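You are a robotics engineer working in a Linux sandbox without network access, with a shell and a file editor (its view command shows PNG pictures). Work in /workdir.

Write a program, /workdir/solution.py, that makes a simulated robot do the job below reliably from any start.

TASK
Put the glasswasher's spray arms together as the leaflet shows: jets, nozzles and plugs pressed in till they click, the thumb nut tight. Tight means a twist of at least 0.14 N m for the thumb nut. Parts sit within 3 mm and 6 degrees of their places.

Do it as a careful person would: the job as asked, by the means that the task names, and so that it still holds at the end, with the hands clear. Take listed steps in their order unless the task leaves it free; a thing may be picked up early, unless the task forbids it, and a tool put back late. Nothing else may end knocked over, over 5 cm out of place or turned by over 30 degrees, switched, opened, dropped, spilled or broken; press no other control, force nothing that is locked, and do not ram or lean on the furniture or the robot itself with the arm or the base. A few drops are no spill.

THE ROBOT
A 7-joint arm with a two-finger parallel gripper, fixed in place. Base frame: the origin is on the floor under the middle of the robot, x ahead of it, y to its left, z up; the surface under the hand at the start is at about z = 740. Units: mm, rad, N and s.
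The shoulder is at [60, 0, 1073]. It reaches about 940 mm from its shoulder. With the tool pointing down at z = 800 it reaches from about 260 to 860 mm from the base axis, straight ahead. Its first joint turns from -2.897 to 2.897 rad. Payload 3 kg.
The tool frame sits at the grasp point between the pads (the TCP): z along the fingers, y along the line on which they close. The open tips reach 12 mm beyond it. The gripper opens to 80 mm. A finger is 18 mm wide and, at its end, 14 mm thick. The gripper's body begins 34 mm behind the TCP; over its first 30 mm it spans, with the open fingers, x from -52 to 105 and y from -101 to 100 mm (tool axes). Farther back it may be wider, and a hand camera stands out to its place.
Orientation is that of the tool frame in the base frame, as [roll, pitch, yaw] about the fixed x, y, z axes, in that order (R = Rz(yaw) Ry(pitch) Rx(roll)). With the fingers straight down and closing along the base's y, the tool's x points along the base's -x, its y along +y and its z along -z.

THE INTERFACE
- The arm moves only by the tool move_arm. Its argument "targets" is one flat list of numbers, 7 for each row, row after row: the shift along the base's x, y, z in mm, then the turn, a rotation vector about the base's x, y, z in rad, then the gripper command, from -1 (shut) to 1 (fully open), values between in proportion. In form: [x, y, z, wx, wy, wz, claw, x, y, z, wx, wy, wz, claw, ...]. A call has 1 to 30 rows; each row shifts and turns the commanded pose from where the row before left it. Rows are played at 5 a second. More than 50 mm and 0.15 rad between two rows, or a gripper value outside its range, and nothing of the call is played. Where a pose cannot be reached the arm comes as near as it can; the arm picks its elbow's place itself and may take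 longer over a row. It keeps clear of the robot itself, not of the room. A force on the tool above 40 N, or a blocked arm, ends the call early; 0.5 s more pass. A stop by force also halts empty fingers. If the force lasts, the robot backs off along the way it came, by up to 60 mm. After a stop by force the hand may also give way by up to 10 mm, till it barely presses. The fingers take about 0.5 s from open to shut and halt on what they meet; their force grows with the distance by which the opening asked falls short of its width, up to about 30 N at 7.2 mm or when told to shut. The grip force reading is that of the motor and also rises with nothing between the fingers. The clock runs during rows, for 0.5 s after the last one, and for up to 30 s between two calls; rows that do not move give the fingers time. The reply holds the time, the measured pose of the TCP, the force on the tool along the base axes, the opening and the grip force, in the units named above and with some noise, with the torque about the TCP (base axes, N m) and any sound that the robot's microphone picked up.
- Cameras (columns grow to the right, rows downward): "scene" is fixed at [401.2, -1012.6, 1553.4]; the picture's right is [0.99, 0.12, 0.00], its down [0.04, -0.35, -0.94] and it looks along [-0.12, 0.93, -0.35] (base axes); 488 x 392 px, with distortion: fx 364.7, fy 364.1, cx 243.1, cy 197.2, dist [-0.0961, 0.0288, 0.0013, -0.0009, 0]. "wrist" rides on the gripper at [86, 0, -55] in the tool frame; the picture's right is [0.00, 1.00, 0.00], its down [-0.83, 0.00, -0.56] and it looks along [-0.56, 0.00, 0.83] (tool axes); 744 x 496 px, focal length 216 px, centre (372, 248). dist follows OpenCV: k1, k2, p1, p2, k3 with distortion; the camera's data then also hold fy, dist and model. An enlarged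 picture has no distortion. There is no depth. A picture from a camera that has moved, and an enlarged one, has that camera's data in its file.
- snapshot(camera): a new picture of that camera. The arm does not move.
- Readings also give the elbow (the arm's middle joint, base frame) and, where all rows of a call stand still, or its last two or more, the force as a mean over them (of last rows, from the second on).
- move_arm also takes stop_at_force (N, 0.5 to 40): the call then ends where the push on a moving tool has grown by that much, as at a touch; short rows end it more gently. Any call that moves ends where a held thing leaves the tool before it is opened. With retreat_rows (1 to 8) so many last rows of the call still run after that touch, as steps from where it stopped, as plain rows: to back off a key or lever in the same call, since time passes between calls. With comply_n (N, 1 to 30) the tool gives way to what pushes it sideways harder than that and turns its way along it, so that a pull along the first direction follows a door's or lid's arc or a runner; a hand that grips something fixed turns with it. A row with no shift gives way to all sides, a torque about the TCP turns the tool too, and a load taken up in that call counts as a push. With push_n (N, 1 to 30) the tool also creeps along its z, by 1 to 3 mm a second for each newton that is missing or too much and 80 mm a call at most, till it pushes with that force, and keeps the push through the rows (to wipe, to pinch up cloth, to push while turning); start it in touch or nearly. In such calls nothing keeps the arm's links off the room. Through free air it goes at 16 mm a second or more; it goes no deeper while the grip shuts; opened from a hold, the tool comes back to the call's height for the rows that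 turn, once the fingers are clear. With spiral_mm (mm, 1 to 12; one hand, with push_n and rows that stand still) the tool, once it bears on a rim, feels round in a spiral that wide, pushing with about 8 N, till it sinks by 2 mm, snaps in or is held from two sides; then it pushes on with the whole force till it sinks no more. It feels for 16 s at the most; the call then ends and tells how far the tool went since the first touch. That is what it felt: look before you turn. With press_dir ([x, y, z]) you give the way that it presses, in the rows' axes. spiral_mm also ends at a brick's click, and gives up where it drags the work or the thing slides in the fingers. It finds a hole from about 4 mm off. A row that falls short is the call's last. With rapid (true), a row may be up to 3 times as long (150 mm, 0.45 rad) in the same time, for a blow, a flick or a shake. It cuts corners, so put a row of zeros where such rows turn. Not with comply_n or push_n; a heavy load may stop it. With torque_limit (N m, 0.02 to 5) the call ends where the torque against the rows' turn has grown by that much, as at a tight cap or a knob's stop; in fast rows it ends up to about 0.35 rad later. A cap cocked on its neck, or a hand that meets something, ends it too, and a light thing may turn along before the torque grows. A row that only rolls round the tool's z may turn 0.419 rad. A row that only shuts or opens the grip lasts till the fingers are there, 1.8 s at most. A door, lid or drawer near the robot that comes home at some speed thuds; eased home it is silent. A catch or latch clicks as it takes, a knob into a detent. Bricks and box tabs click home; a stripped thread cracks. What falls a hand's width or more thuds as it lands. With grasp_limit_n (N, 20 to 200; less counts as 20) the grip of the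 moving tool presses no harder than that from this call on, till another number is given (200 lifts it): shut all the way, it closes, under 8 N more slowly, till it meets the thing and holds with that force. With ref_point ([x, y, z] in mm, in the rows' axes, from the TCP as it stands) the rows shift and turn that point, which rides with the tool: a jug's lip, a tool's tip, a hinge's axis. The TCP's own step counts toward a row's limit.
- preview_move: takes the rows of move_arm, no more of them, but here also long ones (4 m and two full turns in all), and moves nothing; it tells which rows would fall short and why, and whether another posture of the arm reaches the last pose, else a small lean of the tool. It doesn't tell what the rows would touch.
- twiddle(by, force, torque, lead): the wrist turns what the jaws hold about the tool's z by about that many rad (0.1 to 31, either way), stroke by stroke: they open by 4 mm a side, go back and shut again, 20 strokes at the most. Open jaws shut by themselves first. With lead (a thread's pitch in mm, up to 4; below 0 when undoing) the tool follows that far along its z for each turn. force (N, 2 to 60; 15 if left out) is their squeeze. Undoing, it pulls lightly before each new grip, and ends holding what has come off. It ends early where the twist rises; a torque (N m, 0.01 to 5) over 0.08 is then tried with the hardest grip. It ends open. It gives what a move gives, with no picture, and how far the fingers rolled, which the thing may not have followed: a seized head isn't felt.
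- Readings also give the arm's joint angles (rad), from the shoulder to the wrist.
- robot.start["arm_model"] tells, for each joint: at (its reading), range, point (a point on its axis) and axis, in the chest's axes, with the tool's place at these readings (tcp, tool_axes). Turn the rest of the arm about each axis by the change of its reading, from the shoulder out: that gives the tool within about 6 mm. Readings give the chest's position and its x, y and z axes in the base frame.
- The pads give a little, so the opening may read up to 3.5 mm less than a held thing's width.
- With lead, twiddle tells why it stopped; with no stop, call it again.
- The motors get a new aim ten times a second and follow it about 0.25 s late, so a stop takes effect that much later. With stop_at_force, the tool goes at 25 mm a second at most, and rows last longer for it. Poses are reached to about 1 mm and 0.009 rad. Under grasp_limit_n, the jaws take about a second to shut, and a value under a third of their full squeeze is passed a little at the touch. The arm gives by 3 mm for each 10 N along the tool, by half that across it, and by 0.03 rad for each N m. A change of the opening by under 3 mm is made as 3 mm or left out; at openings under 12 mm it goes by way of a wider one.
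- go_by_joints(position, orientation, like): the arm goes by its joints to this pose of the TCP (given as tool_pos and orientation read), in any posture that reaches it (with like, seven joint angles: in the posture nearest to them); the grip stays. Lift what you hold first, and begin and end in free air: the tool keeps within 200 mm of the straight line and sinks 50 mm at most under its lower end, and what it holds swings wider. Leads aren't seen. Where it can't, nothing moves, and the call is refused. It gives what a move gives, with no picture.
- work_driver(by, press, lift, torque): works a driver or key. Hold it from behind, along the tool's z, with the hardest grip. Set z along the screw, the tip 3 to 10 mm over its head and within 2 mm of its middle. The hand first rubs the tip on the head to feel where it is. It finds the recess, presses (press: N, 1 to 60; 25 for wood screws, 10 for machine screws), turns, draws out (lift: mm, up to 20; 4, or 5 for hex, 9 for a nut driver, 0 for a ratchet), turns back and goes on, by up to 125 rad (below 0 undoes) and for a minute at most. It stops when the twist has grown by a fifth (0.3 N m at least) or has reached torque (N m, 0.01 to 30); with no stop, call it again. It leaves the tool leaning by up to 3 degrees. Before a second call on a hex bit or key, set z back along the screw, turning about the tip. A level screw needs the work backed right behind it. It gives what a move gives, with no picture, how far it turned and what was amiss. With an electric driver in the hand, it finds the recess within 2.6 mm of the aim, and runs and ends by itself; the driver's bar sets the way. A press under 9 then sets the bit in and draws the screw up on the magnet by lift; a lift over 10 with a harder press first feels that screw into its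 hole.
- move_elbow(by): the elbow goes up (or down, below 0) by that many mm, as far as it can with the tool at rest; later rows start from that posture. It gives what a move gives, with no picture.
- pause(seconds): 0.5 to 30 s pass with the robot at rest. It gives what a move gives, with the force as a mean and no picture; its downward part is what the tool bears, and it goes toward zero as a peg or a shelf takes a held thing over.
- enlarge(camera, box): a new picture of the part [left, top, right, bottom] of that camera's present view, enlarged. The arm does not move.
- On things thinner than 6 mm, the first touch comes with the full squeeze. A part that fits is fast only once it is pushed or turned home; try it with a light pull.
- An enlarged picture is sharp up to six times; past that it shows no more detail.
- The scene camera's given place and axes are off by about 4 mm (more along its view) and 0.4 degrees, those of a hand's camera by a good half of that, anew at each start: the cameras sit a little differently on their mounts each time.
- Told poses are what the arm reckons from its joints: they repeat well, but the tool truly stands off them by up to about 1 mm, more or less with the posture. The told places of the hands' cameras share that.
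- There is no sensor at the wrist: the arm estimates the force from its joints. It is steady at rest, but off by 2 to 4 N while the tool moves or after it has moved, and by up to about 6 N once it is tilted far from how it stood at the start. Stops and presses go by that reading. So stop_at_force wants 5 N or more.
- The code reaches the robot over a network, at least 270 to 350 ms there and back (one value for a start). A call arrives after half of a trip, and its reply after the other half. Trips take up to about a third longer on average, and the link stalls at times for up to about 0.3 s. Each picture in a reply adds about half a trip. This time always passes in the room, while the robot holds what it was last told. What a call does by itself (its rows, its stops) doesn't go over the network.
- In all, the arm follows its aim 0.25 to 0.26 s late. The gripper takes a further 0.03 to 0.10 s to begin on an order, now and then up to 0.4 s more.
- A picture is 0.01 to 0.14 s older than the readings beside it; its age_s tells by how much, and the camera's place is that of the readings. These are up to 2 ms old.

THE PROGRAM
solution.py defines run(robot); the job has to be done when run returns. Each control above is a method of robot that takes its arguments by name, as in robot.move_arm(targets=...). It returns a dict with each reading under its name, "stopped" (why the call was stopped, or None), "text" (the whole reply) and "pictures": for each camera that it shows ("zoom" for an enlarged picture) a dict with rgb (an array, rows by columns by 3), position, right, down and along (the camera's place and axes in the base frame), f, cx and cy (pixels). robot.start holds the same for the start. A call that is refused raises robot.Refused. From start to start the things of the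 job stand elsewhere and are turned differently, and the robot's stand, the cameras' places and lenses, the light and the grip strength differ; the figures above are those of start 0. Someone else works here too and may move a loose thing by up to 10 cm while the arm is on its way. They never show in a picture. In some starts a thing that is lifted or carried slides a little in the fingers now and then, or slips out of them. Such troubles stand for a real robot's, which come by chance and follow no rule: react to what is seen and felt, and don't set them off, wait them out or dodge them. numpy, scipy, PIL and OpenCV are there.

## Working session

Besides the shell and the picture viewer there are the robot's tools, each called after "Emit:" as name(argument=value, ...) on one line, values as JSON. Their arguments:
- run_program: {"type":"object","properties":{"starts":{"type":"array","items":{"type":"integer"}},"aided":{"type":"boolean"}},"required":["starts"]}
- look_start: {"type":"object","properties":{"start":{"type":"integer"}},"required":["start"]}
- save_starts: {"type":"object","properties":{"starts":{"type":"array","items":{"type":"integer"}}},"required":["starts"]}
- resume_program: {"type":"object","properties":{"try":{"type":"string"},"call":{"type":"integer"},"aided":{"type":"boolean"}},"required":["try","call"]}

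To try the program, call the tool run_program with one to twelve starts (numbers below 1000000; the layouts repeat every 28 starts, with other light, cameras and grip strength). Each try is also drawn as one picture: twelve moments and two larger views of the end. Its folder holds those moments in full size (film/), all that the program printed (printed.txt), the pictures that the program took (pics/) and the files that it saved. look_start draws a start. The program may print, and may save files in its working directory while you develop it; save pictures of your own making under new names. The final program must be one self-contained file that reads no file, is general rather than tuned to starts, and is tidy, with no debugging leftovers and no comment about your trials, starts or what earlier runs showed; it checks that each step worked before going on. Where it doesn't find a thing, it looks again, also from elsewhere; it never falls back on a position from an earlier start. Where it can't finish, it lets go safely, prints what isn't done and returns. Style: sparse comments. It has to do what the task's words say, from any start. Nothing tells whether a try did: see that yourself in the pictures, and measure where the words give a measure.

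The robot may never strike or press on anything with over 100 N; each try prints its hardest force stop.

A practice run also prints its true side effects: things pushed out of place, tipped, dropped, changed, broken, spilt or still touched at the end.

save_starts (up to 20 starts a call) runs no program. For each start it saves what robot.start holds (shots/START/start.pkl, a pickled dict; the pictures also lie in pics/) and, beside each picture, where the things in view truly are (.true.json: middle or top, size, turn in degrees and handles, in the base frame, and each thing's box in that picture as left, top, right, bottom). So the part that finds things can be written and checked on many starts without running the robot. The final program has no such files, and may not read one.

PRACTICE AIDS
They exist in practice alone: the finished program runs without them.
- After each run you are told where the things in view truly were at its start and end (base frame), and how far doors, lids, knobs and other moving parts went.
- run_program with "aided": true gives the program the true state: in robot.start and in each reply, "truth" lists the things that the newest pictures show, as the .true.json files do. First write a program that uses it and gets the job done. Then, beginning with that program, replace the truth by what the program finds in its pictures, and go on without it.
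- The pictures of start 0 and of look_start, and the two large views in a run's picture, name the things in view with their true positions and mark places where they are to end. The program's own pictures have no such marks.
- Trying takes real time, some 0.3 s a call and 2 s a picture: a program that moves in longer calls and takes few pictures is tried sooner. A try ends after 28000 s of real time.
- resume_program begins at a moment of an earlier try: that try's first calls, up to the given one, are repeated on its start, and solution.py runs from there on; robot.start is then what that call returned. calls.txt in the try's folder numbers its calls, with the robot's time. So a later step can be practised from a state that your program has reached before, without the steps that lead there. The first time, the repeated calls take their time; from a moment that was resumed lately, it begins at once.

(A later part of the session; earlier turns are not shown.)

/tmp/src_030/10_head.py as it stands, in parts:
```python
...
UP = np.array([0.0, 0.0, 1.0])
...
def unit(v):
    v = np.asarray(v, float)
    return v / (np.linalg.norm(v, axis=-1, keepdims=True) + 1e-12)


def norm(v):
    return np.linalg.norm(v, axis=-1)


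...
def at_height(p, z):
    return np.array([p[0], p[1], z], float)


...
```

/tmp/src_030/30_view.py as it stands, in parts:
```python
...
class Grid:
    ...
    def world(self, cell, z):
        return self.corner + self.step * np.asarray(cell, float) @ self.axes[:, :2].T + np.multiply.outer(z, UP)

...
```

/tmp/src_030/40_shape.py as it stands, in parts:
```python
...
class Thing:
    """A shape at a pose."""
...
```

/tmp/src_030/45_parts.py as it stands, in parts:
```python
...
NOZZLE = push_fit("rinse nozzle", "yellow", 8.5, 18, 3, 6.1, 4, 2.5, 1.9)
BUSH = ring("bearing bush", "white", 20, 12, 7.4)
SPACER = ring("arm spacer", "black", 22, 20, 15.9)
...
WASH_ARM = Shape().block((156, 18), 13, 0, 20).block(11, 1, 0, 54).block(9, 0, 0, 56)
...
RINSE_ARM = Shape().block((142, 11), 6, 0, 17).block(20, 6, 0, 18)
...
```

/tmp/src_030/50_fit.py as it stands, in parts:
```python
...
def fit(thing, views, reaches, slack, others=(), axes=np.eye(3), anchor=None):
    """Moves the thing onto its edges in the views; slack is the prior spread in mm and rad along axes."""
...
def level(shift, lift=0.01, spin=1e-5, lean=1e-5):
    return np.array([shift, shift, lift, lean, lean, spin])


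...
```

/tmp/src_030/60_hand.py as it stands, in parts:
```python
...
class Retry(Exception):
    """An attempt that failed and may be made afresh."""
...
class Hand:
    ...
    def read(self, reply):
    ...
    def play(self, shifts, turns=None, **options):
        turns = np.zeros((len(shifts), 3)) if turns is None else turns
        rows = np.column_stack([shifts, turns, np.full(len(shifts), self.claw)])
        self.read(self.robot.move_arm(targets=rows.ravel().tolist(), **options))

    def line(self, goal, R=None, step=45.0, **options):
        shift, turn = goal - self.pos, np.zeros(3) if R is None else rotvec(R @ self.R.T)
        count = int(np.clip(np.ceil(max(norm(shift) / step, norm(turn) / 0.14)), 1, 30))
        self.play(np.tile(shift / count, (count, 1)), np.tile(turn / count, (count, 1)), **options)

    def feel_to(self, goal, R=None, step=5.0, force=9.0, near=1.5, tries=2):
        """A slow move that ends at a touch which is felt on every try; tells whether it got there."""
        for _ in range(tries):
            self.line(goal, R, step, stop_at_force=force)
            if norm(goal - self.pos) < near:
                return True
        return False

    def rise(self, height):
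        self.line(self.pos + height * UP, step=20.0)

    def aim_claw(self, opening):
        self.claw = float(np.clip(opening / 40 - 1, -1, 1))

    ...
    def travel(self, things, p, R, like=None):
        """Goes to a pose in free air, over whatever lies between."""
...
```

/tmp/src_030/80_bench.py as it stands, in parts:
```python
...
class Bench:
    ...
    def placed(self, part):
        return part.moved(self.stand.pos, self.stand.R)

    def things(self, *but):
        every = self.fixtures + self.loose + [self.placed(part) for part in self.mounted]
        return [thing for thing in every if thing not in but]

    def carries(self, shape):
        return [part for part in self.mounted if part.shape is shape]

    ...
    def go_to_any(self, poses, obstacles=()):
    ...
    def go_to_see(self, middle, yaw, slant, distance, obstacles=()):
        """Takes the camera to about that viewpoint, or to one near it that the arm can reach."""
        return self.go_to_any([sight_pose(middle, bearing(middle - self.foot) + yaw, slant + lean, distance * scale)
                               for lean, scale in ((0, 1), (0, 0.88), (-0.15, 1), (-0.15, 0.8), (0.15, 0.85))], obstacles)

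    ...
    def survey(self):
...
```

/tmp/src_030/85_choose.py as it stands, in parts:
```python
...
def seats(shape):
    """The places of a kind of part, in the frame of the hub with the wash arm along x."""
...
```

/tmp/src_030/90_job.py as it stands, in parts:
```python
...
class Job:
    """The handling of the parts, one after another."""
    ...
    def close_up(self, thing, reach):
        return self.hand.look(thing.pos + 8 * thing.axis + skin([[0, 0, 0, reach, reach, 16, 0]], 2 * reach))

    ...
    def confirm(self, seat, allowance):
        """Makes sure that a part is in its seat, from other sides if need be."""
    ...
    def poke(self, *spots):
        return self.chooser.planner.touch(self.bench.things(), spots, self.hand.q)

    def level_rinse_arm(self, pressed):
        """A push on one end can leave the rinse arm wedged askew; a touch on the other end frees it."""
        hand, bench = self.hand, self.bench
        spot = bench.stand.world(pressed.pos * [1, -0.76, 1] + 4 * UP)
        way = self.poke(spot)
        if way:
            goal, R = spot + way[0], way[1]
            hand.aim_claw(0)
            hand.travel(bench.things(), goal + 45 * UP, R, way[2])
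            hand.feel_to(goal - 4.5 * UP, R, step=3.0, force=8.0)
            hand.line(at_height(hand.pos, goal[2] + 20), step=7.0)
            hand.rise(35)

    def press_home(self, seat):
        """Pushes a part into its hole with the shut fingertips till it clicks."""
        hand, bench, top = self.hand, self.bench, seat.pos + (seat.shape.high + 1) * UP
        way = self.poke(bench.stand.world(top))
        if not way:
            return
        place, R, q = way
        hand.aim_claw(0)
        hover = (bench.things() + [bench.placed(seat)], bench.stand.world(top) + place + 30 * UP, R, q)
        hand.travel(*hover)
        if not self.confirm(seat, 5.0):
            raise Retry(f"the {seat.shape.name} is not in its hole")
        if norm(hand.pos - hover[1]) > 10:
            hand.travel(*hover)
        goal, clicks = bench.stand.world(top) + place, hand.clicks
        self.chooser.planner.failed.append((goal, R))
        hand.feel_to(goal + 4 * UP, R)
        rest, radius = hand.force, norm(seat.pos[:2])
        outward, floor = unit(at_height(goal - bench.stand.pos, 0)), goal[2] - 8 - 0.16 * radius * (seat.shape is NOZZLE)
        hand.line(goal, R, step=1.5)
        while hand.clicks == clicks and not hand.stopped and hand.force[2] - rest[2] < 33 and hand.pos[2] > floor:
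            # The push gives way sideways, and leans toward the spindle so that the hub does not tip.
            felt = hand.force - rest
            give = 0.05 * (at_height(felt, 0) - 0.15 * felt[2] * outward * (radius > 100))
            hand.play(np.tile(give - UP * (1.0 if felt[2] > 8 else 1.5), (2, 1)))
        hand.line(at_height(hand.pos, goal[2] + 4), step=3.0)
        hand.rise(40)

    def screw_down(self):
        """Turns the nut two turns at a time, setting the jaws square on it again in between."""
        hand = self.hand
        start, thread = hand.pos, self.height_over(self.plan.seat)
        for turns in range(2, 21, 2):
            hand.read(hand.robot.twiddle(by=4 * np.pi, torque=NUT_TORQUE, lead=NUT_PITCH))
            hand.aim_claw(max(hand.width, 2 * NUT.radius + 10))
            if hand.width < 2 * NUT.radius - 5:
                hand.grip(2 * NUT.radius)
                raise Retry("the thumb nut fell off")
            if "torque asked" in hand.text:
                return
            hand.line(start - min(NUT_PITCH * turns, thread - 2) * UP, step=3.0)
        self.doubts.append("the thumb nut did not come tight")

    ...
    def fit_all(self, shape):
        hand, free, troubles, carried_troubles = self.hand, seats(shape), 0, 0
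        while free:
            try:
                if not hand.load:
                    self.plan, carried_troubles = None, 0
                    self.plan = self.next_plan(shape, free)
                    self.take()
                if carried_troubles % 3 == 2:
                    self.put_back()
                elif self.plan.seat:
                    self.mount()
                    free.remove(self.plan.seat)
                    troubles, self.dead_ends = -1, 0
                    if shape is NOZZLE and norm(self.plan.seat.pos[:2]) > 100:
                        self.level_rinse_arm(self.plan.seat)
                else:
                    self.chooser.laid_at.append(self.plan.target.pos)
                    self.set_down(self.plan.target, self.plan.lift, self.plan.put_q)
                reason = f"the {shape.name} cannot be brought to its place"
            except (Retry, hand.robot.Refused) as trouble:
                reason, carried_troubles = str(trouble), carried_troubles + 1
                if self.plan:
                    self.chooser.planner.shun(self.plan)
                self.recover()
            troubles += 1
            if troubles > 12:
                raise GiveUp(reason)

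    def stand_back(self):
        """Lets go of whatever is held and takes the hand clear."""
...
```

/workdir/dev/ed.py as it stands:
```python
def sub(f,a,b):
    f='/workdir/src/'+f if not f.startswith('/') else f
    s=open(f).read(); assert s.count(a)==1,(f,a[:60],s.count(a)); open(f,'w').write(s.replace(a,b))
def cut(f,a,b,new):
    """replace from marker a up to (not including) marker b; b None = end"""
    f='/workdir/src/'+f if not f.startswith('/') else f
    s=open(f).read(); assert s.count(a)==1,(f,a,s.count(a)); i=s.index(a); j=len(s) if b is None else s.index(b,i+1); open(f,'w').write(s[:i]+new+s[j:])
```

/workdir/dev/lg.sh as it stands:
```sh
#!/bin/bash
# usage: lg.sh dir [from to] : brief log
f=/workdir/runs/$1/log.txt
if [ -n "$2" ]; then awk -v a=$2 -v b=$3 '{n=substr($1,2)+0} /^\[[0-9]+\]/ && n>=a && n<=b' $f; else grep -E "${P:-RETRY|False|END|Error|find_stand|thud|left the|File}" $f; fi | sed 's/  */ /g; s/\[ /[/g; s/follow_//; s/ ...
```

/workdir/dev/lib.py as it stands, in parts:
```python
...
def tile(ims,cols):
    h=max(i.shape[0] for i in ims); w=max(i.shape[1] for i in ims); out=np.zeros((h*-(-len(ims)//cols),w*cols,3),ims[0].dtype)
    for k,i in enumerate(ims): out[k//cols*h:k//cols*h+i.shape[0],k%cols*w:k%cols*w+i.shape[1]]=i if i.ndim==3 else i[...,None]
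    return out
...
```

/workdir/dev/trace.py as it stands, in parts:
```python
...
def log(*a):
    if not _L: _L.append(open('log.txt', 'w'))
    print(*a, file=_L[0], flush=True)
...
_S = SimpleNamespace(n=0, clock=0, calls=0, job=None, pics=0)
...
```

```bash
cd /workdir; cat > /tmp/p2.py <<'E'
import glob,re,numpy as np
for d in sorted(glob.glob('/workdir/runs/03*_*')):
    L=open(d+'/log.txt').read().split('\n'); F={}
    for l in open(d+'/full.txt'):
        m=re.match(r'\[(\d+)\] \S+ \[(.*?)\] F\[(.*?)\].*w\S+ (.*)',l)
        if m: F[int(m[1])]=(np.array(m[2].split(),float),np.array(m[3].split(),float),m[4])
    for l in L:
        m=re.match(r'\[(\d+)\] press_home: True rinse nozzle \[(.*?)\]',l)
        if m and abs(float(m[2].split()[1]))>100:
            n=int(m[1]); zs=[F[k][0][2] for k in range(n-4,n) if k in F]
            print(d[-7:],n,'press z',min(zs),[(F[k][0][2].item(),round((F[k][1][2]-F[n][1][2]).item(),1),F[k][2][:7]) for k in range(n+1,n+9) if k in F and F[k][0][2]<874])
E
python3 /tmp/p2.py
```

```text
start76 553 press z 845.4 [(855.1, 1.7, ''), (837.8, -2.4, ''), (838.2, -1.0, ''), (795.9, 1.4, '')]
start76 595 press z 853.3 [(854.5, 2.0, ''), (819.4, -0.2, ''), (819.3, -0.2, ''), (777.4, 3.3, '')]
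start77 639 press z 855.1 [(856.3, 1.8, ''), (856.1, -0.4, ''), (838.0, 0.6, ''), (838.4, -0.4, '')]
start77 680 press z 855.6 [(855.7, -0.6, ''), (854.9, 1.2, ''), (822.7, 2.8, ''), (823.3, -0.1, '')]
start78 694 press z 849.1 [(855.1, 0.5, ''), (838.3, -0.2, ''), (837.1, 0.2, ''), (797.3, 0.4, '')]
start78 736 press z 852.9 [(854.4, 0.2, ''), (869.6, 0.7, ''), (824.3, 0.5, ''), (824.5, 0.5, '')]
start79 562 press z 854.6 [(855.9, 3.2, ''), (838.1, -1.8, ''), (838.3, -2.2, ''), (796.4, 2.1, '')]
start79 609 press z 846.2 [(856.3, 2.4, ''), (823.3, 2.1, ''), (822.8, 1.5, ''), (780.5, 3.7, '')]
start80 566 press z 849.5 [(856.0, 2.1, ''), (855.4, 3.3, ''), (837.9, 0.9, ''), (837.7, 0.8, '')]
start80 608 press z 853.9 [(855.7, 1.6, ''), (867.1, 0.2, ''), (822.2, 0.8, ''), (822.3, 0.8, '')]
start82 695 press z 848.8 [(855.6, 2.3, ''), (837.9, 1.9, ''), (838.0, 1.6, ''), (796.1, 3.4, '')]
start82 737 press z 853.7 [(855.2, 2.2, ''), (820.0, 2.8, ''), (820.3, 2.9, ''), (780.2, 2.1, '')]
start83 614 press z 846.1 [(856.1, 3.4, ''), (837.4, 1.2, ''), (837.3, 2.0, ''), (797.3, 3.5, '')]
start83 655 press z 854.1 [(854.3, 4.4, ''), (822.3, 1.6, ''), (822.3, 1.6, ''), (822.3, 1.7, '')]
start84 669 press z 849.8 [(856.4, 0.7, ''), (829.4, 0.4, ''), (829.2, 0.6, ''), (789.1, -0.6, '')]
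start84 774 press z 849.4 [(856.0, -0.2, ''), (855.1, 0.0, ''), (844.3, -0.8, ''), (824.3, 0.3, ''), (824.2, 0.5, '')]
start85 622 press z 854.9 [(854.8, 0.9, ''), (837.5, 0.4, ''), (837.6, -0.2, ''), (796.4, 1.0, '')]
start85 669 press z 846.4 [(855.6, 0.1, ''), (823.7, 0.1, ''), (823.4, 0.5, ''), (782.5, -0.8, '')]
start86 582 press z 848.9 [(855.9, 0.3, ''), (839.0, -1.1, ''), (839.0, -1.0, ''), (798.3, -0.8, '')]
start86 624 press z 854.6 [(855.9, 0.1, ''), (823.0, -1.3, ''), (822.7, -1.8, ''), (780.6, -1.2, '')]
start87 686 press z 846.5 [(856.0, 1.9, ''), (838.1, 0.6, ''), (838.1, 0.6, ''), (795.8, 1.1, '')]
start87 727 press z 853.4 [(854.6, -0.2, ''), (862.9, 0.0, ''), (819.0, 0.9, ''), (818.8, 0.8, '')]
```

```bash
cd /workdir; cat /tmp/x2.py dev/build.sh dev/ed.py; sed -n 60,120p dev/lib.py; cat src/85_choose.py | sed -n 1,60p
```

```text
ORDER = (BUSH, WASH_ARM, JET, SPACER, RINSE_ARM, NOZZLE, WASHER, NUT)
_seats = seats
def seats(shape):
    s = _seats(shape)
    return s[1:3] if shape.profile else s
_D = SimpleNamespace(todo=None, rng=None)
_bring = Job.bring
def _b2(self):
    hand, shape = self.hand, self.plan.seat.shape
    if _D.todo is None:
        _D.rng = np.random.default_rng(int(abs(hand.robot.start['tool_pos'][0]) * 10))
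        _D.todo = [[JET, NOZZLE], [WASH_ARM, WASHER], [RINSE_ARM, NOZZLE], [SPACER, NUT]][_D.rng.integers(4)]
        log('DROPS', [s.name for s in _D.todo])
    if shape in _D.todo:
        _D.todo.remove(shape)
        p, R = self.seat_pose((STEM if shape.profile else SPINDLE_TIP - self.plan.seat.pos[2]) + 40)
        st = self.bench.stand.pos
        a = bearing(self.bench.foot - st) + _D.rng.uniform(-1.7, 1.7)
        p = at_height(st, max(p[2], 895)) + _D.rng.uniform(45, 95) * heading(a)
        hand.travel(self.bench.things(), p, R)
        hand.lost_at = hand.pos
        hand.grip(hand.width + 12); hand.grip(0)
        log('[%d] DROPPED' % _S.calls, shape.name, hand.pos - st)
        raise Retry('test drop')
    return _bring(self)
Job.bring = _b2
#!/bin/bash
cd /workdir; cat src/*.py dev/trace.py "$@" > solution.py; python3 -c "import ast;ast.parse(open('solution.py').read())"
def sub(f,a,b):
    f='/workdir/src/'+f if not f.startswith('/') else f
    s=open(f).read(); assert s.count(a)==1,(f,a[:60],s.count(a)); open(f,'w').write(s.replace(a,b))
def cut(f,a,b,new):
    """replace from marker a up to (not including) marker b; b None = end"""
    f='/workdir/src/'+f if not f.startswith('/') else f
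    s=open(f).read(); assert s.count(a)==1,(f,a,s.count(a)); i=s.index(a); j=len(s) if b is None else s.index(b,i+1); open(f,'w').write(s[:i]+new+s[j:])
    if lens is None: balance(out[0],out[0].raw[465:])
    return out
SH={s.name:s for s in(JET,PLUG,NOZZLE,BUSH,SPACER,WASHER,NUT,HUB,WASH_ARM,RINSE_ARM)}; SH.update(tray=TRAY,rack=RACK,leaflet=LEAFLET)
def crop(v,t,size=110,half=22,name=None,others=(),dots=True):
    c=head_middle(t) if hasattr(t.shape,'band') else t.pos; u=v.project(c); k=size/2/(half*v.f/max(v.depth(c),1))
    im=np.clip(v.raw*v.lens.gain*150,0,255).astype(np.uint8) if name is None else np.repeat(np.clip(v.map(name)*170,0,255).astype(np.uint8)[...,None],3,2)
    M=np.array([[k,0,size/2-k*u[0]],[0,k,size/2-k*u[1]]]); im=cv2.warpAffine(im,M,(size,size),flags=cv2.INTER_CUBIC)
    if dots:
      for p in v.project(visible_edges(t,v,others)[0]):
        p=np.round(M@np.r_[p,1]).astype(int)
        if 0<=p.min() and p.max()<size: im[p[1],p[0]]=(255,0,255) if t.shape.colour!='red' else (0,255,0)
    return im
SH.update(table=TABLE.shape)
def unpk(t):
    if t is None: return None
    if isinstance(t[0],str): return TABLE if t[0]=='table' else Thing(SH[t[0]],t[1],t[2])
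    s=Shape(); s.blocks=t[0]; return Thing(s,t[1],t[2])
class Fake:
    class Refused(Exception): pass
    def __init__(s,n): s.start=pickle.load(open(f'/workdir/shots/{n%28}/start.pkl','rb'))
def job_from(W,n=0):
    J=Job(Fake(n)); B=J.bench; B.fixtures=[unpk(t) for t in W['fixtures']]; B.loose=[unpk(t) for t in W['loose']]
    B.trays=[t for t in B.fixtures if t.shape is TRAY]; B.rack=([t for t in B.fixtures if t.shape is RACK]+[None])[0]; B.stand=unpk(W['stand'])
    for t in W['mounted']: B.add_mounted(unpk(t))
    B.wanted={SH[k]:v for k,v in W['wanted'].items()}; J.hand.q=W['q']; J.hand.load=unpk(W['load']); J.hand.lens.error=W['err']; J.hand.lens.gain=W['gain']
    return J
def moment(d,n):
    pos,R,w,told,f,c,err,gain,jpg,W=pickle.load(open(f'/workdir/runs/{d}/v{n:04d}.pkl','rb'))
    J=job_from(W,int(d.split('start')[1].split('_')[0])); H=J.hand; H.pos,H.R,H.width=pos,R,w
    v=View(dict(rgb=cv2.imdecode(jpg,1)[...,::-1].copy(),position=told[0],right=told[1][:,0],down=told[1][:,1],along=told[1][:,2],f=f,cx=c[0]+.5,cy=c[1]+.5),H.lens)
    v.hide([H.body(),Thing(HAND_FRONT,pos,R)],1.2); return J,v
def shots(d,a=0,b=9999): return [n for n in sorted(int(f[-8:-4]) for f in glob.glob(f'/workdir/runs/{d}/v*.pkl')) if a<=n<=b]
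def overlay(d,n,dots=True):
    J,v=moment(d,n); B=J.bench; im=v.raw.copy()
    if dots:
        ld=[J.hand.carried()] if J.hand.load else []
        im=draw(v,[B.stand,*[t for t in B.loose+B.fixtures if len(t.shape.edges)]],ld,im); im=draw(v,ld,(),im,(0,255,255))
    cv2.putText(im,str(n),(5,25),0,.9,(255,0,0),2); return im
def sheet(d,ns,cols=3,k=.6,dots=True): save('/workdir/pics/m.png',cv2.resize(tile([overlay(d,n,dots) for n in ns],cols),None,fx=k,fy=k,interpolation=cv2.INTER_AREA))
PUSH_FIT_LIFTS = ((1.0, 0.0), (3.0, 0.15), (4.5, 0.45))
RING_LIFTS = ((0.7, 0.0), (5.0, 0.15), (11.0, 0.35), (22.0, 0.9), (35.0, 1.6), (52.0, 2.4))
GROUND_LIFTS = ((0.8, 0.0), (3.0, 0.4))


def seats(shape):
    """The places of a kind of part, in the frame of the hub with the wash arm along x."""
    if shape in STACK:
        return [Thing(shape, STACK[shape] * UP, rot_z(np.pi / 2 * (shape is RINSE_ARM)))]
    bar = seats(RINSE_ARM if shape is NOZZLE else WASH_ARM)[0]
    return [Thing(shape, bar.world([along, 0, bar.shape.deck])) for along, size in bar.shape.holes.items()
            if 0 < size - shape.stem < 1]


def has_fallen(part):
    return part.axis[2] < 0.9 or part.pos[2] > RACK_Z + 25


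class Chooser:
    """Decides which part goes where next."""

    def __init__(self, bench):
        self.bench, self.planner, self.laid_at = bench, Planner(bench.hand.arm), []

    def wash_arm_turns(self):
        """Ways to lay the wash arm, dearer where holes would be hard to reach or loose parts covered."""
        bench, yaws = self.bench, np.radians(np.arange(0, 360, 10))
        spots = bench.stand.pos + np.stack([heading(yaws + k * np.pi / 2) * (125 if k % 2 else 139) for k in range(4)], 1)
        radius = norm((spots - bench.foot)[..., :2])
        costs = (2 * ramp(radius, 700, 820) ** 2 + ramp(radius, 430, 330) ** 2).sum(1)
        costs += ramp(distance_to(bench.fixtures, spots + 90 * UP, 130), 85, 30).sum(1)
        for thing in (thing for thing in bench.loose if thing.shape not in ARMS):
            along, across = np.abs(np.einsum("kij,i->jk", rot_z(yaws), thing.pos - bench.stand.pos)[:2])
            costs += 2 * ramp(np.hypot(np.maximum(along - 156, 0), across), 110, 35) ** 2
            if thing.shape in (NOZZLE, WASHER, NUT):
                costs += ramp(np.hypot(np.maximum(across - 142, 0), along), 110, 35) ** 2
        return rot_z(yaws), costs - costs.min()

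    def seat_goals(self, shape, free):
        stand = self.bench.stand
        if shape is WASH_ARM:
            frames, costs = self.wash_arm_turns()
            return goal_set(stand.world(free[0].pos), frames, costs, ((1.0, 0.0), (3.5, 0.2)), free * len(frames))
        spins = HALF_TURNS if shape is RINSE_ARM else SPINS
        origins = np.repeat([stand.world(seat.pos) for seat in free], len(spins), 0)
        frames = np.concatenate([rot_z(stand.yaw + seat.yaw) @ spins for seat in free])
        lifts = PUSH_FIT_LIFTS if shape.profile else RING_LIFTS[:1 if shape is NUT else 3 if shape in ARMS else None]
        costs = 0.005 * norm((origins - stand.pos)[:, :2])
        return goal_set(origins, frames, costs - costs.min(), lifts, [seat for seat in free for _ in spins])

    def rack_goals(self, shape):
        """The empty holes of the rack in which a part of this shape can be stood up."""
        holes = self.bench.rack.world(RACK.holes[(RACK.bores > shape.stem) & (RACK.bores < shape.radius - 1.5)])
        holes = holes[distance_to(self.bench.loose, holes + 5 * UP, 30.0) > shape.radius + 3]
        if len(holes):
            return goal_set(np.repeat(holes, len(SPINS), 0), np.tile(SPINS, (len(holes), 1, 1)), 0.0, PUSH_FIT_LIFTS)
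        return None

    def free_spots(self, part):
        """The roomiest places on the trays and between them, as points on the ground."""
```

```bash
cd /workdir; cat > /tmp/e1.py <<'E'
exec(open('/workdir/dev/ed.py').read())
cut('90_job.py','    def level_rinse_arm(self, pressed):','    def screw_down(self):','''    def level_rinse_arm(self, pressed):
        """A push on one end can leave the rinse arm wedged askew; a touch on the other end frees it."""
        hand, bench = self.hand, self.bench
        spot = bench.stand.world(pressed.pos * [1, -0.76, 1])
        way = self.poke(spot + 4 * UP)
        if way and bench.go_to_any([(spot + way[0] + 50 * UP, *way[1:])], [bench.placed(pressed)]):
            hand.feel_to(spot + way[0] - 0.5 * UP, way[1], step=2.5, force=8.0, tries=3)
            hand.line(at_height(hand.pos, spot[2] + way[0][2] + 24), step=7.0)
            hand.rise(35)

    def press_home(self, seat):
        """Pushes a part into its hole with the shut fingertips till it clicks."""
        hand, bench, top = self.hand, self.bench, seat.pos + (seat.shape.high + 1) * UP
        way = self.poke(bench.stand.world(top))
        if not way:
            return
        place, R, q = way
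        hand.aim_claw(0)
        hover = (bench.things() + [bench.placed(seat)], bench.stand.world(top) + place + 30 * UP, R, q)
        hand.travel(*hover)
        if not self.confirm(seat, 5.0):
            raise Retry(f"the {seat.shape.name} is not in its hole")
        if norm(hand.pos - hover[1]) > 10:
            hand.travel(*hover)
        goal, clicks = bench.stand.world(top) + place, hand.clicks
        self.chooser.planner.failed.append((goal, R))
        hand.feel_to(goal + 4 * UP, R)
        rest, radius, outward = hand.force, norm(seat.pos[:2]), unit(at_height(goal - bench.stand.pos, 0))
        floor = goal[2] - 8 - 30 * (radius / 125) ** 1.6 * (seat.shape is NOZZLE)
        hand.line(goal, R, step=1.5)
        while hand.clicks == clicks and not hand.stopped and hand.force[2] - rest[2] < 33 and hand.pos[2] > floor:
            # The push gives way sideways, and leans toward the spindle so that the hub does not tip.
            felt = hand.force - rest
            give = 0.05 * (at_height(felt, 0) - 0.15 * felt[2] * outward * (radius > 100))
            hand.play(np.tile(give - UP * (1.0 if felt[2] > 8 else 1.5), (2, 1)))
        hand.line(at_height(hand.pos, goal[2] + 4), step=3.0)
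        hand.rise(40)
        if seat.shape is NOZZLE and radius > 100:
            self.level_rinse_arm(seat)

''')
sub('90_job.py','''                    if shape is NOZZLE and norm(self.plan.seat.pos[:2]) > 100:
                        self.level_rinse_arm(self.plan.seat)
''','')
E
python3 /tmp/e1.py
cat > /tmp/x3.py <<'E'

ORDER = (BUSH, WASH_ARM, SPACER, RINSE_ARM)
def run(robot):
    try:
        job = Job(robot); job.bench.survey()
        for shape in ORDER: job.fit_all(shape)
        arm = job.bench.carries(RINSE_ARM)[0]
        conf, lev = Job.confirm, Job.level_rinse_arm
        Job.confirm = lambda *a: True
        def look():
            job.bench.go_to_see(job.bench.stand.pos + 90 * UP, 0.0, 0.8, 300)
            v = job.close_up(job.bench.placed(arm), 150); t = job.bench.placed(arm)
            t = fit(t, [v], (16, 12, 8, 5, 3, 2, 1.5, 1), level(3, 6, 0.1, 0.15)); log('[%d] ARM' % _S.calls, t.pos - job.bench.placed(arm).pos, 'ends', (t.world([125, 0, 0]) - t.pos)[2].round(1), t.support)
        def l2(self, s): look(); lev(self, s); look()
        Job.level_rinse_arm = l2
        for seat in seats(NOZZLE):
            if norm(seat.pos[:2]) > 100:
                s = Thing(NOZZLE, seat.pos - 17 * UP); seat0 = seat
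                Job.level_rinse_arm = lambda self, s: l2(self, seat0)
                job.press_home(s)
        job.stand_back()
    except Exception: log(traceback.format_exc()); print('EXCEPTION')
    log('END clock', _S.clock)
E
dev/build.sh /tmp/x3.py; grep -n "def level(" -A4 src/*.py
```

```text
src/50_fit.py:68:def level(shift, lift=0.01, spin=1e-5, lean=1e-5):
src/50_fit.py-69-    return np.array([shift, shift, lift, lean, lean, spin])
src/50_fit.py-70-
src/50_fit.py-71-
src/50_fit.py-72-def calibrate(lens, views, rack):
```

Emit:
run_program(starts=[81,87,76,83])

```text
start 81: the program ran to its end; ended at 372 s after 195 calls; force stops 0; side effects: none; picture: runs/031_start81/film.png
truly, at the start (base frame, mm): spray arm hub middle [17.0, 650.0, 806.0], turned -54.0 degrees; bearing bush middle [211.0, 641.0, 750.0], turned 0.0 degrees; arm spacer middle [364.0, 659.0, 754.0], turned 172.0 degrees; thrust washer middle [172.0, 721.0, 749.0], turned -99.0 degrees; wash jet middle [267.0, 657.0, 756.0], turned 167.0 degrees; wash jet middle [247.0, 477.0, 761.0], turned 0.0 degrees; wash jet middle [430.0, 586.0, 752.0], turned -27.0 degrees; wash jet middle [271.0, 444.0, 759.0], turned 143.0 degrees; wash jet middle [364.0, 712.0, 756.0], turned -45.0 degrees; wash jet middle [386.0, 761.0, 756.0], turned 166.0 degrees; end plug middle [430.0, 676.0, 752.0], turned 112.0 degrees; end plug middle [223.0, 709.0, 756.0], turned -146.0 degrees; rinse nozzle middle [327.0, 448.0, 752.0], turned 89.0 degrees; rinse nozzle middle [367.0, 446.0, 752.0], turned -84.0 degrees; rinse nozzle middle [297.0, 522.0, 762.0], turned 0.0 degrees; rinse nozzle middle [382.0, 517.0, 752.0], turned 177.0 degrees
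truly, at the end (base frame, mm): spray arm hub middle [17.0, 650.0, 806.0], turned -54.0 degrees; wash arm middle [17.0, 649.0, 816.0], turned 165.0 degrees; rinse arm middle [17.0, 649.0, 837.0], turned 75.0 degrees; bearing bush middle [17.0, 650.0, 782.0], turned -68.0 degrees; arm spacer middle [16.0, 649.0, 818.0], turned -139.0 degrees; thrust washer middle [172.0, 721.0, 749.0], turned -99.0 degrees; wash jet middle [267.0, 657.0, 756.0], turned 167.0 degrees; wash jet middle [430.0, 586.0, 752.0], turned -27.0 degrees; wash jet middle [364.0, 712.0, 756.0], turned -45.0 degrees; wash jet middle [386.0, 761.0, 756.0], turned 166.0 degrees; end plug middle [430.0, 676.0, 752.0], turned 112.0 degrees; end plug middle [223.0, 709.0, 756.0], turned -146.0 degrees; rinse nozzle middle [297.0, 522.0, 762.0], turned 0.0 degrees; thumb nut middle [311.0, 714.0, 754.0], turned 0.0 degrees; jet tray middle [271.0, 602.0, 749.0], turned 0.0 degrees; spray arm leaflet middle [26.0, 907.0, 873.0], turned 0.0 degrees

start 87: the program ran to its end; ended at 422 s after 221 calls; force stops 0; side effects: none; picture: runs/031_start87/film.png
truly, at the start (base frame, mm): spray arm hub middle [488.0, 526.0, 806.0], turned 98.0 degrees; bearing bush middle [636.0, 287.0, 750.0], turned -18.0 degrees; arm spacer middle [741.0, 273.0, 754.0], turned -133.0 degrees; thrust washer middle [498.0, 291.0, 745.0], turned -54.0 degrees; wash jet middle [781.0, 328.0, 755.0], turned 27.0 degrees; wash jet middle [548.0, 173.0, 761.0], turned -45.0 degrees; wash jet middle [556.0, 349.0, 752.0], turned -162.0 degrees; wash jet middle [580.0, 205.0, 761.0], turned -45.0 degrees; wash jet middle [707.0, 95.0, 752.0], turned -74.0 degrees; wash jet middle [724.0, 369.0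, 756.0], turned 173.0 degrees; rinse nozzle middle [600.0, 77.0, 752.0], turned 45.0 degrees; rinse nozzle middle [619.0, 103.0, 762.0], turned -45.0 degrees; rinse nozzle middle [548.0, 131.0, 752.0], turned -136.0 degrees; rinse nozzle middle [651.0, 134.0, 762.0], turned -45.0 degrees; thumb nut middle [617.0, 409.0, 750.0], turned -90.0 degrees; jet tray middle [654.0, 244.0, 749.0], turned -45.0 degrees
truly, at the end (base frame, mm): spray arm hub middle [488.0, 526.0, 806.0], turned 98.0 degrees; wash arm middle [489.0, 525.0, 816.0], turned -10.0 degrees; rinse arm middle [489.0, 525.0, 837.0], turned 80.0 degrees; bearing bush middle [488.0, 526.0, 782.0], turned 4.0 degrees; arm spacer middle [488.0, 525.0, 818.0], turned 21.0 degrees; wash jet middle [781.0, 328.0, 755.0], turned 27.0 degrees; wash jet middle [556.0, 349.0, 752.0], turned -162.0 degrees; wash jet middle [724.0, 369.0, 756.0], turned 173.0 degrees; end plug middle [832.0, 219.0, 752.0], turned -29.0 degrees; thumb nut middle [617.0, 409.0, 750.0], turned -90.0 degrees; arm tray middle [276.0, 655.0, 745.0], turned -45.0 degrees; spray arm leaflet middle [753.0, 585.0, 873.0], turned -50.0 degrees; jet tray middle [654.0, 244.0, 749.0], turned -45.0 degrees

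start 76: the program ran to its end; ended at 379 s after 202 calls; force stops 0; side effects: none; picture: runs/031_start76/film.png
truly, at the start (base frame, mm): spray arm hub middle [29.0, 662.0, 806.0], turned -156.0 degrees; wash arm middle [-259.0, 587.0, 772.0], turned 89.0 degrees; rinse arm middle [-359.0, 588.0, 753.0], turned 89.0 degrees; bearing bush middle [319.0, 598.0, 750.0], turned 3.0 degrees; arm spacer middle [351.0, 700.0, 754.0], turned 156.0 degrees; thrust washer middle [195.0, 655.0, 745.0], turned 67.0 degrees; wash jet middle [253.0, 694.0, 756.0], turned -10.0 degrees; wash jet middle [454.0, 443.0, 756.0], turned 158.0 degrees; wash jet middle [226.0, 501.0, 756.0], turned -53.0 degrees; wash jet middle [315.0, 505.0, 761.0], turned 0.0 degrees; wash jet middle [195.0, 428.0, 752.0], turned -159.0 degrees; wash jet middle [436.0, 606.0, 756.0], turned 60.0 degrees; end plug middle [273.0, 744.0, 756.0], turned 161.0 degrees; end plug middle [479.0, 525.0, 752.0], turned -86.0 degrees; rinse nozzle middle [365.0, 428.0, 752.0], turned 115.0 degrees; rinse nozzle middle [415.0, 460.0, 762.0], turned 0.0 degrees
truly, at the end (base frame, mm): spray arm hub middle [28.0, 662.0, 806.0], turned -156.0 degrees; wash arm middle [29.0, 662.0, 816.0], turned 39.0 degrees; rinse arm middle [29.0, 662.0, 837.0], turned 129.0 degrees; bearing bush middle [28.0, 663.0, 782.0], turned -71.0 degrees; arm spacer middle [30.0, 662.0, 818.0], turned -131.0 degrees; thrust washer middle [195.0, 655.0, 745.0], turned 67.0 degrees; wash jet middle [253.0, 694.0, 756.0], turned -10.0 degrees; wash jet middle [454.0, 443.0, 756.0], turned 158.0 degrees; wash jet middle [226.0, 501.0, 756.0], turned -53.0 degrees; wash jet middle [315.0, 505.0, 761.0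], turned 0.0 degrees; wash jet middle [195.0, 428.0, 752.0], turned -159.0 degrees; wash jet middle [436.0, 606.0, 756.0], turned 60.0 degrees; end plug middle [273.0, 744.0, 756.0], turned 161.0 degrees; end plug middle [479.0, 525.0, 752.0], turned -86.0 degrees; rinse nozzle middle [365.0, 428.0, 752.0], turned 115.0 degrees; rinse nozzle middle [415.0, 460.0, 762.0], turned 0.0 degrees

start 83: the program ran to its end; ended at 417 s after 219 calls; force stops 0; side effects: none; picture: runs/031_start83/film.png
truly, at the start (base frame, mm): spray arm hub middle [337.0, 487.0, 806.0], turned -120.0 degrees; wash arm middle [163.0, 607.0, 772.0], turned 38.0 degrees; rinse arm middle [102.0, 686.0, 753.0], turned 38.0 degrees; bearing bush middle [580.0, 281.0, 750.0], turned -15.0 degrees; arm spacer middle [663.0, 165.0, 754.0], turned 41.0 degrees; thrust washer middle [649.0, 296.0, 749.0], turned -49.0 degrees; wash jet middle [459.0, 296.0, 751.0], turned -97.0 degrees; wash jet middle [518.0, 37.0, 760.0], turned 149.0 degrees; wash jet middle [706.0, 147.0, 754.0], turned -144.0 degrees; wash jet middle [528.0, 144.0, 761.0], turned -49.0 degrees; wash jet middle [436.0, 180.0, 759.0], turned 151.0 degrees; wash jet middle [510.0, 300.0, 752.0], turned 106.0 degrees; end plug middle [707.0, 18.0, 752.0], turned -153.0 degrees; end plug middle [799.0, 184.0, 763.0], turned 44.0 degrees; rinse nozzle middle [462.0, 97.0, 757.0], turned -8.0 degrees; rinse nozzle middle [566.0, -1.0, 752.0], turned -90.0 degrees
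truly, at the end (base frame, mm): spray arm hub middle [337.0, 487.0, 806.0], turned -120.0 degrees; wash arm middle [338.0, 487.0, 816.0], turned 58.0 degrees; rinse arm middle [338.0, 486.0, 837.0], turned 148.0 degrees; arm spacer middle [338.0, 487.0, 818.0], turned -7.0 degrees; thrust washer middle [649.0, 296.0, 749.0], turned -49.0 degrees; wash jet middle [459.0, 296.0, 751.0], turned -97.0 degrees; wash jet middle [518.0, 37.0, 760.0], turned 149.0 degrees; wash jet middle [706.0, 147.0, 754.0], turned -144.0 degrees; wash jet middle [528.0, 144.0, 761.0], turned -49.0 degrees; wash jet middle [436.0, 180.0, 759.0], turned 151.0 degrees; wash jet middle [510.0, 300.0, 752.0], turned 106.0 degrees; end plug middle [707.0, 18.0, 752.0], turned -153.0 degrees; end plug middle [799.0, 184.0, 763.0], turned 44.0 degrees; rinse nozzle middle [566.0, -1.0, 752.0], turned -90.0 degrees; rinse nozzle middle [617.0, 38.0, 758.0], turned 65.0 degrees; thumb nut middle [699.0, 251.0, 754.0], turned -145.0 degrees
```

```bash
cd /workdir; for s in 81 87 76 83; do echo == $s; P="ARM|press_home|Error|RETRY" dev/lg.sh 031_start$s; n=$(grep -m1 ARM runs/031_start$s/log.txt | sed 's/^\[\([0-9]*\)\].*/\1/'); awk -v a=$((n-34)) '{n=substr($1,2)+0} n>=a' runs/031_start$s/full.txt | sed 's/[][]/ /g; s/F//' | awk '$5<866 {printf "%s:%s/%s%s ", $1,$5,$8,($14!=""?"*":"")} END {print ""}'; done
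```

```text
== 81
[148] ARM [-2.4 -0.41 3.14] ends 1.1 0.52072304
[154] ARM [-0.48 2.01 -0.97] ends 0.2 0.9529726
[154] press_home: False nozzle [-0. -125.] 
[188] ARM [-0.55 0.72 -1.75] ends -4.1 0.3689092
[194] ARM [-0.58 0.35 -0.74] ends 0.3 0.95938045
[194] press_home: False nozzle [0. 125.] 
118:862.1/-1.9 119:857.9/-2.6 120:855.7/-0.8 121:852./-0.3 122:849.2/1.3 123:847.8/4.5 124:846.2/7.3 125:844.7/7.5 126:843./9. 127:842.1/9.6 128:840.6/10.4 129:839.5/11.9 130:838.4/14. 131:837.2/14.7 132:835.7/17.2 133:834.7/19.1 134:833.2/21.6 135:832.2/23.3 136:831.4/25.9 137:829.9/26.5 138:828.9/27.7 139:826.8/26.8 140:824.8/27. 141:822.6/27.8 142:820.4/25.8 143:818.4/26.6 144:848.7/-2.2 150:856./-0.3 157:863.1/-0.3 158:859./-0.7 159:855.5/-0.5 160:853.2/-1.2 161:850.6/-0.3 162:848.2/2.4 163:847.2/4.8 164:845.4/7.4 165:843.6/9.1 166:842.3/9.3 167:841.2/10.8 168:839.9/12.6 169:839./14.4 170:837.7/14.4 171:836.7/15.6 172:835.8/15.6 173:834.6/17.7 174:833.3/18.8 175:832.4/20.7 176:831.7/21.7 177:830.6/22.9 178:829./24.3 179:827./24. 180:825.2/25.2 181:823.1/23.9 182:821.6/24. 183:819.2/25.1 184:844.5/-1.6 190:856.1/-1.6 
== 87
[27] RETRY in take: the grip missed | [636.6 289.4 761.2] w0.0 None
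[41] RETRY in take: the part is not where it was | [660.2 290.6 951.8] w46.0 None
[172] ARM [7.12 2.08 7.65] ends 26.8 0.6798874
[178] ARM [1.56 1. -1.38] ends 1.0 0.9226892
[178] press_home: False nozzle [-0. -125.] 
[214] ARM [0.61 -0.05 1.48] ends -9.5 0.25744647
[220] ARM [1.74 0.3 -1.1 ] ends 1.0 0.92685163
[220] press_home: False nozzle [0. 125.] 
141:861.7/0.9 142:858.1/1.1 143:855.7/1.5 144:852.4/1.4 145:850.1/3. 146:847.9/5.6 147:846.6/8.4 148:844.8/9.6 149:843.3/10.7 150:841.8/11.8 151:840.2/13.4 152:839.1/14.3 153:837.9/16. 154:837.1/17.2 155:835.7/19.4 156:834.1/22. 157:833.2/21.7 158:832./23.8 159:831.5/25.9 160:830.2/27.6 161:828.9/28.5 162:827.4/29.4 163:825.6/30.1 164:824.1/31. 165:822.4/31.8 166:820.9/32.3 167:819./32.6 168:845.4/1.2 174:855.6/2.7 181:862.8/2.1 182:857.5/1.5 183:855.2/1.5 184:851.4/1.9 185:849.5/3.6 186:847.7/5.9 187:846.9/8.3 188:845.3/11.7 189:844./10.9 190:842.7/12. 191:841.6/13.3 192:840.5/14.9 193:839.3/15.9 194:838.3/17. 195:837.5/18.2 196:836.6/19.6 197:835.7/21.5 198:834.5/22.5 199:833.5/24.2 200:832.8/26.5 201:832./26.4 202:830.9/27.7 203:829.9/29.1 204:827.7/30. 205:826.3/30.4 206:824.7/31.2 207:823.2/31.1 208:821.5/30.9 209:819.8/30.9 210:839.7/0.2 216:855.7/1.7 
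== 76
[154] ARM [1.52 2.89 1.06] ends 5.1 0.3172971
[160] ARM [1.48 1.97 -1.73] ends 0.9 0.9143249
[160] press_home: False nozzle [-0. -125.] 
[194] ARM [1.44 0.35 -1.06] ends -15.4 0.28202334
[200] ARM [1.28 2.88 -2.23] ends 1.1 0.930855
[200] press_home: False nozzle [0. 125.] 
124:860.7/1.4 125:858./1.9 126:854.6/1.3 127:852.1/2. 128:849.3/3.4 129:847.3/4.9 130:845.8/8. 131:843.9/10.3 132:842.4/12.3 133:841.1/13.8 134:839.6/14.3 135:838.5/16.1 136:837.2/18.9 137:835.9/19.2 138:834.4/21.9 139:833.3/22.2 140:832.4/24.3 141:831.4/26.2 142:830.5/27.9 143:829.4/29.3 144:828./30. 145:826.1/29.8 146:823.8/30.3 147:822.1/30. 148:820.3/28.9 149:818.1/29.4 150:847.1/0.4 156:855.5/3.3 163:861.3/-0.1 164:858.1/1.1 165:855.3/1. 166:852.2/2.6 167:849.5/4.4 168:847.5/6.7 169:846.4/9.6 170:844.8/11.4 171:843.8/11.3 172:842.5/11.9 173:841.4/13.1 174:840.4/14.5 175:839.3/15.7 176:838.2/17.9 177:837.3/20.9 178:836.2/22.2 179:835.3/23.6 180:834.2/25.4 181:833.3/26.4 182:832.3/26.7 183:831.8/29. 184:830.8/30.3 185:829.4/30.7 186:827.7/30.5 187:825.7/31.7 188:824.7/32.1 189:823.1/34.9 190:842.4/2.6 196:855.1/2.9 
== 83
[25] RETRY in take: the grip missed | [582.2 279.2 761. ] w0.0 None
[39] RETRY in take: the part is not where it was | [658.5 334.4 886.4] w45.7 None
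[172] ARM [4.29 -2.29 3.61] ends -8.9 0.19611649
[178] ARM [0.8 -0.25 0.05] ends 0.1 0.9457227
[178] press_home: False nozzle [-0. -125.] 
[212] ARM [5.26 -2.42 -0.45] ends -8.1 0.25584313
[218] ARM [1.15 -0.49 0.06] ends 0.1 0.9581281
[218] press_home: False nozzle [0. 125.] 
142:862.8/2.6 143:857./4.1 144:854.6/4.5 145:851.6/5.2 146:849.4/5.7 147:848./8.8 148:846.3/10.9 149:844.8/11.4 150:843.5/11.9 151:842.1/13.2 152:840.5/15.6 153:839.3/16.3 154:838.2/17.8 155:837.1/19.2 156:836./20.5 157:834.9/21.9 158:833.5/23.5 159:832.6/24.8 160:831.5/28.2 161:830.4/28.2 162:829.1/29.5 163:827.3/29.7 164:825.1/30.7 165:823.6/30.7 166:821.4/29.1 167:819.4/28.5 168:846.9/-1.7 174:856.2/2.2 181:862.1/1.9 182:858.4/1.3 183:855.5/0.7 184:852.2/2.5 185:850.2/3.7 186:848.7/5.9 187:847.2/9.7 188:844.9/12.2 189:843.2/12.9 190:841.8/14.6 191:840.8/14.9 192:839.8/16.7 193:839./18.4 194:837.9/20. 195:836.6/22. 196:835.4/23.2 197:834.1/24.2 198:833.3/25.6 199:832.4/28.2 200:831.2/29.4 201:830./31.1 202:828./32.4 203:826.4/31.2 204:825.1/33.2 205:823./33. 206:820.6/31. 207:819.6/33.4 208:843.8/-0.7 214:856.1/2.7 
```

```bash
cd /workdir; python3 - <<'E'
exec(open('/workdir/dev/ed.py').read())
sub('90_job.py','8 - 30 * (radius / 125) ** 1.6','8 - 27 * (radius / 125) ** 1.5')
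E
grep -c REFUSED runs/0{26,27,28,30,31}_*/log.txt | grep -v ":0"; P="REFUSED|RETRY" dev/lg.sh 030_start77; cat src/20_kin.py
```

```text
runs/026_start56/log.txt:2
runs/026_start57/log.txt:1
runs/026_start61/log.txt:1
runs/026_start62/log.txt:1
runs/027_start58/log.txt:6
runs/027_start66/log.txt:2
runs/027_start68/log.txt:2
runs/027_start70/log.txt:2
runs/027_start72/log.txt:1
runs/027_start73/log.txt:2
runs/027_start74/log.txt:1
runs/028_start11/log.txt:3
runs/028_start13/log.txt:1
runs/028_start16/log.txt:1
runs/028_start19/log.txt:1
runs/028_start22/log.txt:3
runs/028_start26/log.txt:5
runs/028_start5/log.txt:2
runs/030_start76/log.txt:1
runs/030_start77/log.txt:10
runs/030_start78/log.txt:1
runs/030_start81/log.txt:1
runs/030_start82/log.txt:1
runs/030_start84/log.txt:2
runs/031_start76/log.txt:1
[119] trace: REFUSED go_by_joints 
[119] RETRY in set_down: stopped on the way | [-125.6 400.8 886.4] w19.4 None
[130] trace: REFUSED go_by_joints 
[133] trace: REFUSED go_by_joints 
[136] trace: REFUSED go_by_joints 
[141] trace: REFUSED go_by_joints 
[346] trace: REFUSED go_by_joints 
[346] RETRY in bring: stopped on the way | [-0.6 435.1 1004.3] w22.3 None
[359] trace: REFUSED go_by_joints 
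[359] RETRY in press_home: stopped on the way | [37.9 394.8 932.6] w0.0 None
[364] trace: REFUSED go_by_joints 
[371] trace: REFUSED go_by_joints 
[371] RETRY in take: stopped on the way | [16.6 405.4 885.4] w0.0 None
[373] trace: REFUSED go_by_joints 
[373] RETRY in take: stopped on the way | [15.8 398.7 873.4] w0.0 None
[382] RETRY in take: the part lies otherwise | [18.5 402.3 889.8] w30.0 None
[715] RETRY in take: the part slipped out | [309.8 617.4 823.6] w0.0 stopped in row 3: the held thing left the tool; the commanded pose is now the measured one
MAST, HEAD = np.array([-174.0, 186.0]), np.array([-115.0, 175.0, 1550.0])


class Kinematics:
    """Forward and inverse kinematics of the arm, for many postures at once."""

    def __init__(self, start):
        model = start["arm_model"]
        axes, origin = np.array(start["chest axes"]).T, np.array(start["chest position"])
        self.points = np.array(model["point"]) @ axes.T + origin
        self.axes = unit(np.array(model["axis"]) @ axes.T)
        self.tcp = axes @ model["tcp"] + origin
        self.tool = Rotation.from_matrix(axes @ np.array(model["tool_axes"]).T).as_matrix()
        self.zero = np.array(model["at"])
        self.low, self.high = np.array(model["range"]).T
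        self.cross = np.cross(np.eye(3), self.axes[:, None, :])
        self.shoulder = self.points[0]

    def forward(self, q):
        d = (np.atleast_2d(q) - self.zero)[..., None, None]
        turns = np.eye(3) + np.sin(d) * self.cross + (1 - np.cos(d)) * (self.cross @ self.cross)
        R, t = np.broadcast_to(np.eye(3), (len(d), 3, 3)), np.zeros((len(d), 3))
        points, axes = [], []
        for i in range(7):
            points.append(R @ self.points[i] + t)
            axes.append(R @ self.axes[i])
            R = R @ turns[:, i]
            t = points[-1] - R @ self.points[i]
        return R @ self.tcp + t, R @ self.tool, np.stack(points, 1), np.stack(axes, 1)

    def linearise(self, q, p, R):
        here, frame, points, axes = self.forward(q)
        jac = np.concatenate([np.cross(axes, here[:, None] - points) / 400, axes], 2)
        return np.hstack([(p - here) / 400, rotvec(R @ frame.transpose(0, 2, 1))]), jac

    def solve(self, p, R, seed, steps=25, swivel=None):
        """Postures that reach the poses, and whether they do; with swivel the elbow is steered too."""
        q = np.array(np.broadcast_to(seed, (len(p), 7)))
        for k in range(steps):
            error, jac = self.linearise(q, p, R)
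            flat = jac.transpose(0, 2, 1)
            inverse = jac @ np.linalg.inv(flat @ jac + (2e-3 if k < steps - 4 else 2e-4) * np.eye(6))
            move = inverse @ error[..., None]
            if swivel is not None and k < steps - 4:
                pull = np.maximum(self.low + 0.5 - q, 0) - np.maximum(q - self.high + 0.5, 0)
                pull[:, 2] -= 0.5 * (q[:, 2] - swivel)
                move += 0.5 * (np.eye(7) - inverse @ flat) @ pull[..., None]
            move = move[..., 0]
            move /= np.maximum(1, np.abs(move).max(1, keepdims=True) / 0.5)
            q = np.clip(q + move, self.low + 0.03, self.high - 0.03)
        return q, norm(self.linearise(q, p, R)[0]) < 0.004

    def postures(self, p, R):
        """Elbow-up postures for the poses."""
        azimuth = bearing(p - self.shoulder)
        side = R[:, :, 1]
        spin = wrap(bearing(side) - np.pi / 2 - azimuth - 0.78) + 0.78
        seed = np.tile([0.0, 0.3, 0.0, 1.8, 0.0, 1.0, 0.0], (len(p), 1))
        seed[:, 0], seed[:, 6] = azimuth, np.clip(-spin, self.low[6] + 0.2, self.high[6] - 0.2)
        q, reached = self.solve(p, R, seed, swivel=0.0)
        for swivel in (0.35, 0.7, 1.05):
            tight = reached & (self.own_room(q) < 15)
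            if tight.any():
                q[tight], reached[tight] = self.solve(p[tight], R[tight], q[tight], swivel=swivel)
        return q, reached & (self.own_room(q) > 0)

    def own_room(self, q):
        """Spare distance from the forearm to the robot's mast and head."""
        joints = self.forward(q)[2]
        limb = np.linspace(joints[:, 3], joints[:, 5], 8, axis=1)
        return np.minimum(norm(limb[..., :2] - MAST) - 110, norm(limb - HEAD) - 210).min(1)

    def ease(self, q):
        """Room to the nearest joint limit, and distance from a singular posture."""
        jac = self.linearise(q, np.zeros(3), np.eye(3))[1]
        room = np.minimum(q - self.low, self.high - q).min(1)
        return room, np.linalg.svd(jac, compute_uv=False)[:, -1]
```

```bash
cd /workdir; ls runs/030_start77 | grep -v '^v0' ; grep -n -i -m12 "refus" runs/030_start77/calls.txt | cut -c1-420; awk '{n=substr($1,2)+0} (n>=116 && n<=122) || (n>=343 && n<=347)|| (n>=356 && n<=376)' runs/030_start77/full.txt | sed 's/  */ /g; s/\[ /[/g; s/M\[.*\]//' | cut -c1-130
```

```text
calls.txt
film
film.png
full.txt
log.txt
pics
printed.txt
solution.py
world.pkl
[116] 261.2 [142.3 692.9 891.2] F[-2. 0.9 -0.6]  w19.4 
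[117] 263.8 [-68.7 499.1 855.5] F[-1.7 1.2 0.6]  w19.4 
[118] 271.1 [-106. 421.5 871.4] F[-2.8 0.3 0.1]  w19.4 
[119] 276.6 [-125.6 400.8 886.4] F[-3.2 -1.1 0.6]  w19.4 
[120] 278.1 [-133.1 394.5 822. ] F[-1.9 -1.1 -0.2]  w19.4 
[121] 280.8 [-131.7 394.8 778.5] F[-4.3 1. 0.7]  w19.4 
[343] 709.2 [139.5 672. 968.6] F[-2.7 -0.6 0.1]  w22.3 
[344] 711.8 [57.2 544. 1024.8] F[-4.5 1.1 -0.5]  w22.3 
[345] 718.9 [0.4 459. 1025.1] F[-5.6 1.8 0.1]  w22.3 
[346] 721.5 [-0.6 435.1 1004.3] F[-3.6 2.6 -2.1]  w22.3 
[347] 723.7 [14.9 399.6 866.5] F[-3.5 0.8 1.6]  w22.3 
[356] 736.3 [17.2 400.3 870.9] F[-3.9 2.1 -1. ]  w42.2 
[357] 738.4 [17.1 399.6 935.7] F[-4.2 2. -1.4]  w0.0 
[358] 741.0 [37.9 394.8 932.6] F[-4.8 1.8 -0.6]  w0.0 
[359] 744.9 [37.9 394.8 932.6] F[-4.9 1.8 -0.7]  w0.0 
[360] 748.8 [26.6 350.7 991.8] F[-2.3 0.3 -0.8]  w0.0 
[362] 756.4 [-3.6 365. 988.7] F[-2.8 1. -1.1]  w0.0 
[363] 763.2 [-35.1 375.9 986.2] F[-3.3 2.4 0.7]  w0.0 
[364] 767.9 [-56.1 384.2 983.9] F[-2.2 0.7 0.2]  w0.0 
[366] 774.7 [100.9 408.5 985. ] F[-2.8 1.3 -1.3]  w0.0 
[368] 779.0 [-6.7 547.1 952.2] F[-1.5 -0.5 2. ]  w0.0 
[370] 801.1 [38.2 431.8 890.4] F[-2.4 2. 0.8]  w0.0 
[371] 807.7 [16.6 405.4 885.4] F[-1.7 3.4 -0.8]  w0.0 
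[372] 830.0 [21. 397.4 867.1] F[-3. 0.6 0.5]  w0.0 
[373] 835.2 [15.8 398.7 873.4] F[-3.5 1.2 -0.4]  w0.0 
[374] 838.1 [16.3 398.5 888.2] F[-3.6 1.9 -0.5]  w0.0 
[375] 839.1 [16.3 398.5 888.2] F[-3.4 1.7 -0.5]  w0.0 
[376] 854.5 [16.3 398.5 888.2] F[-3.5 1.9 -0.3]  w0.0 
```

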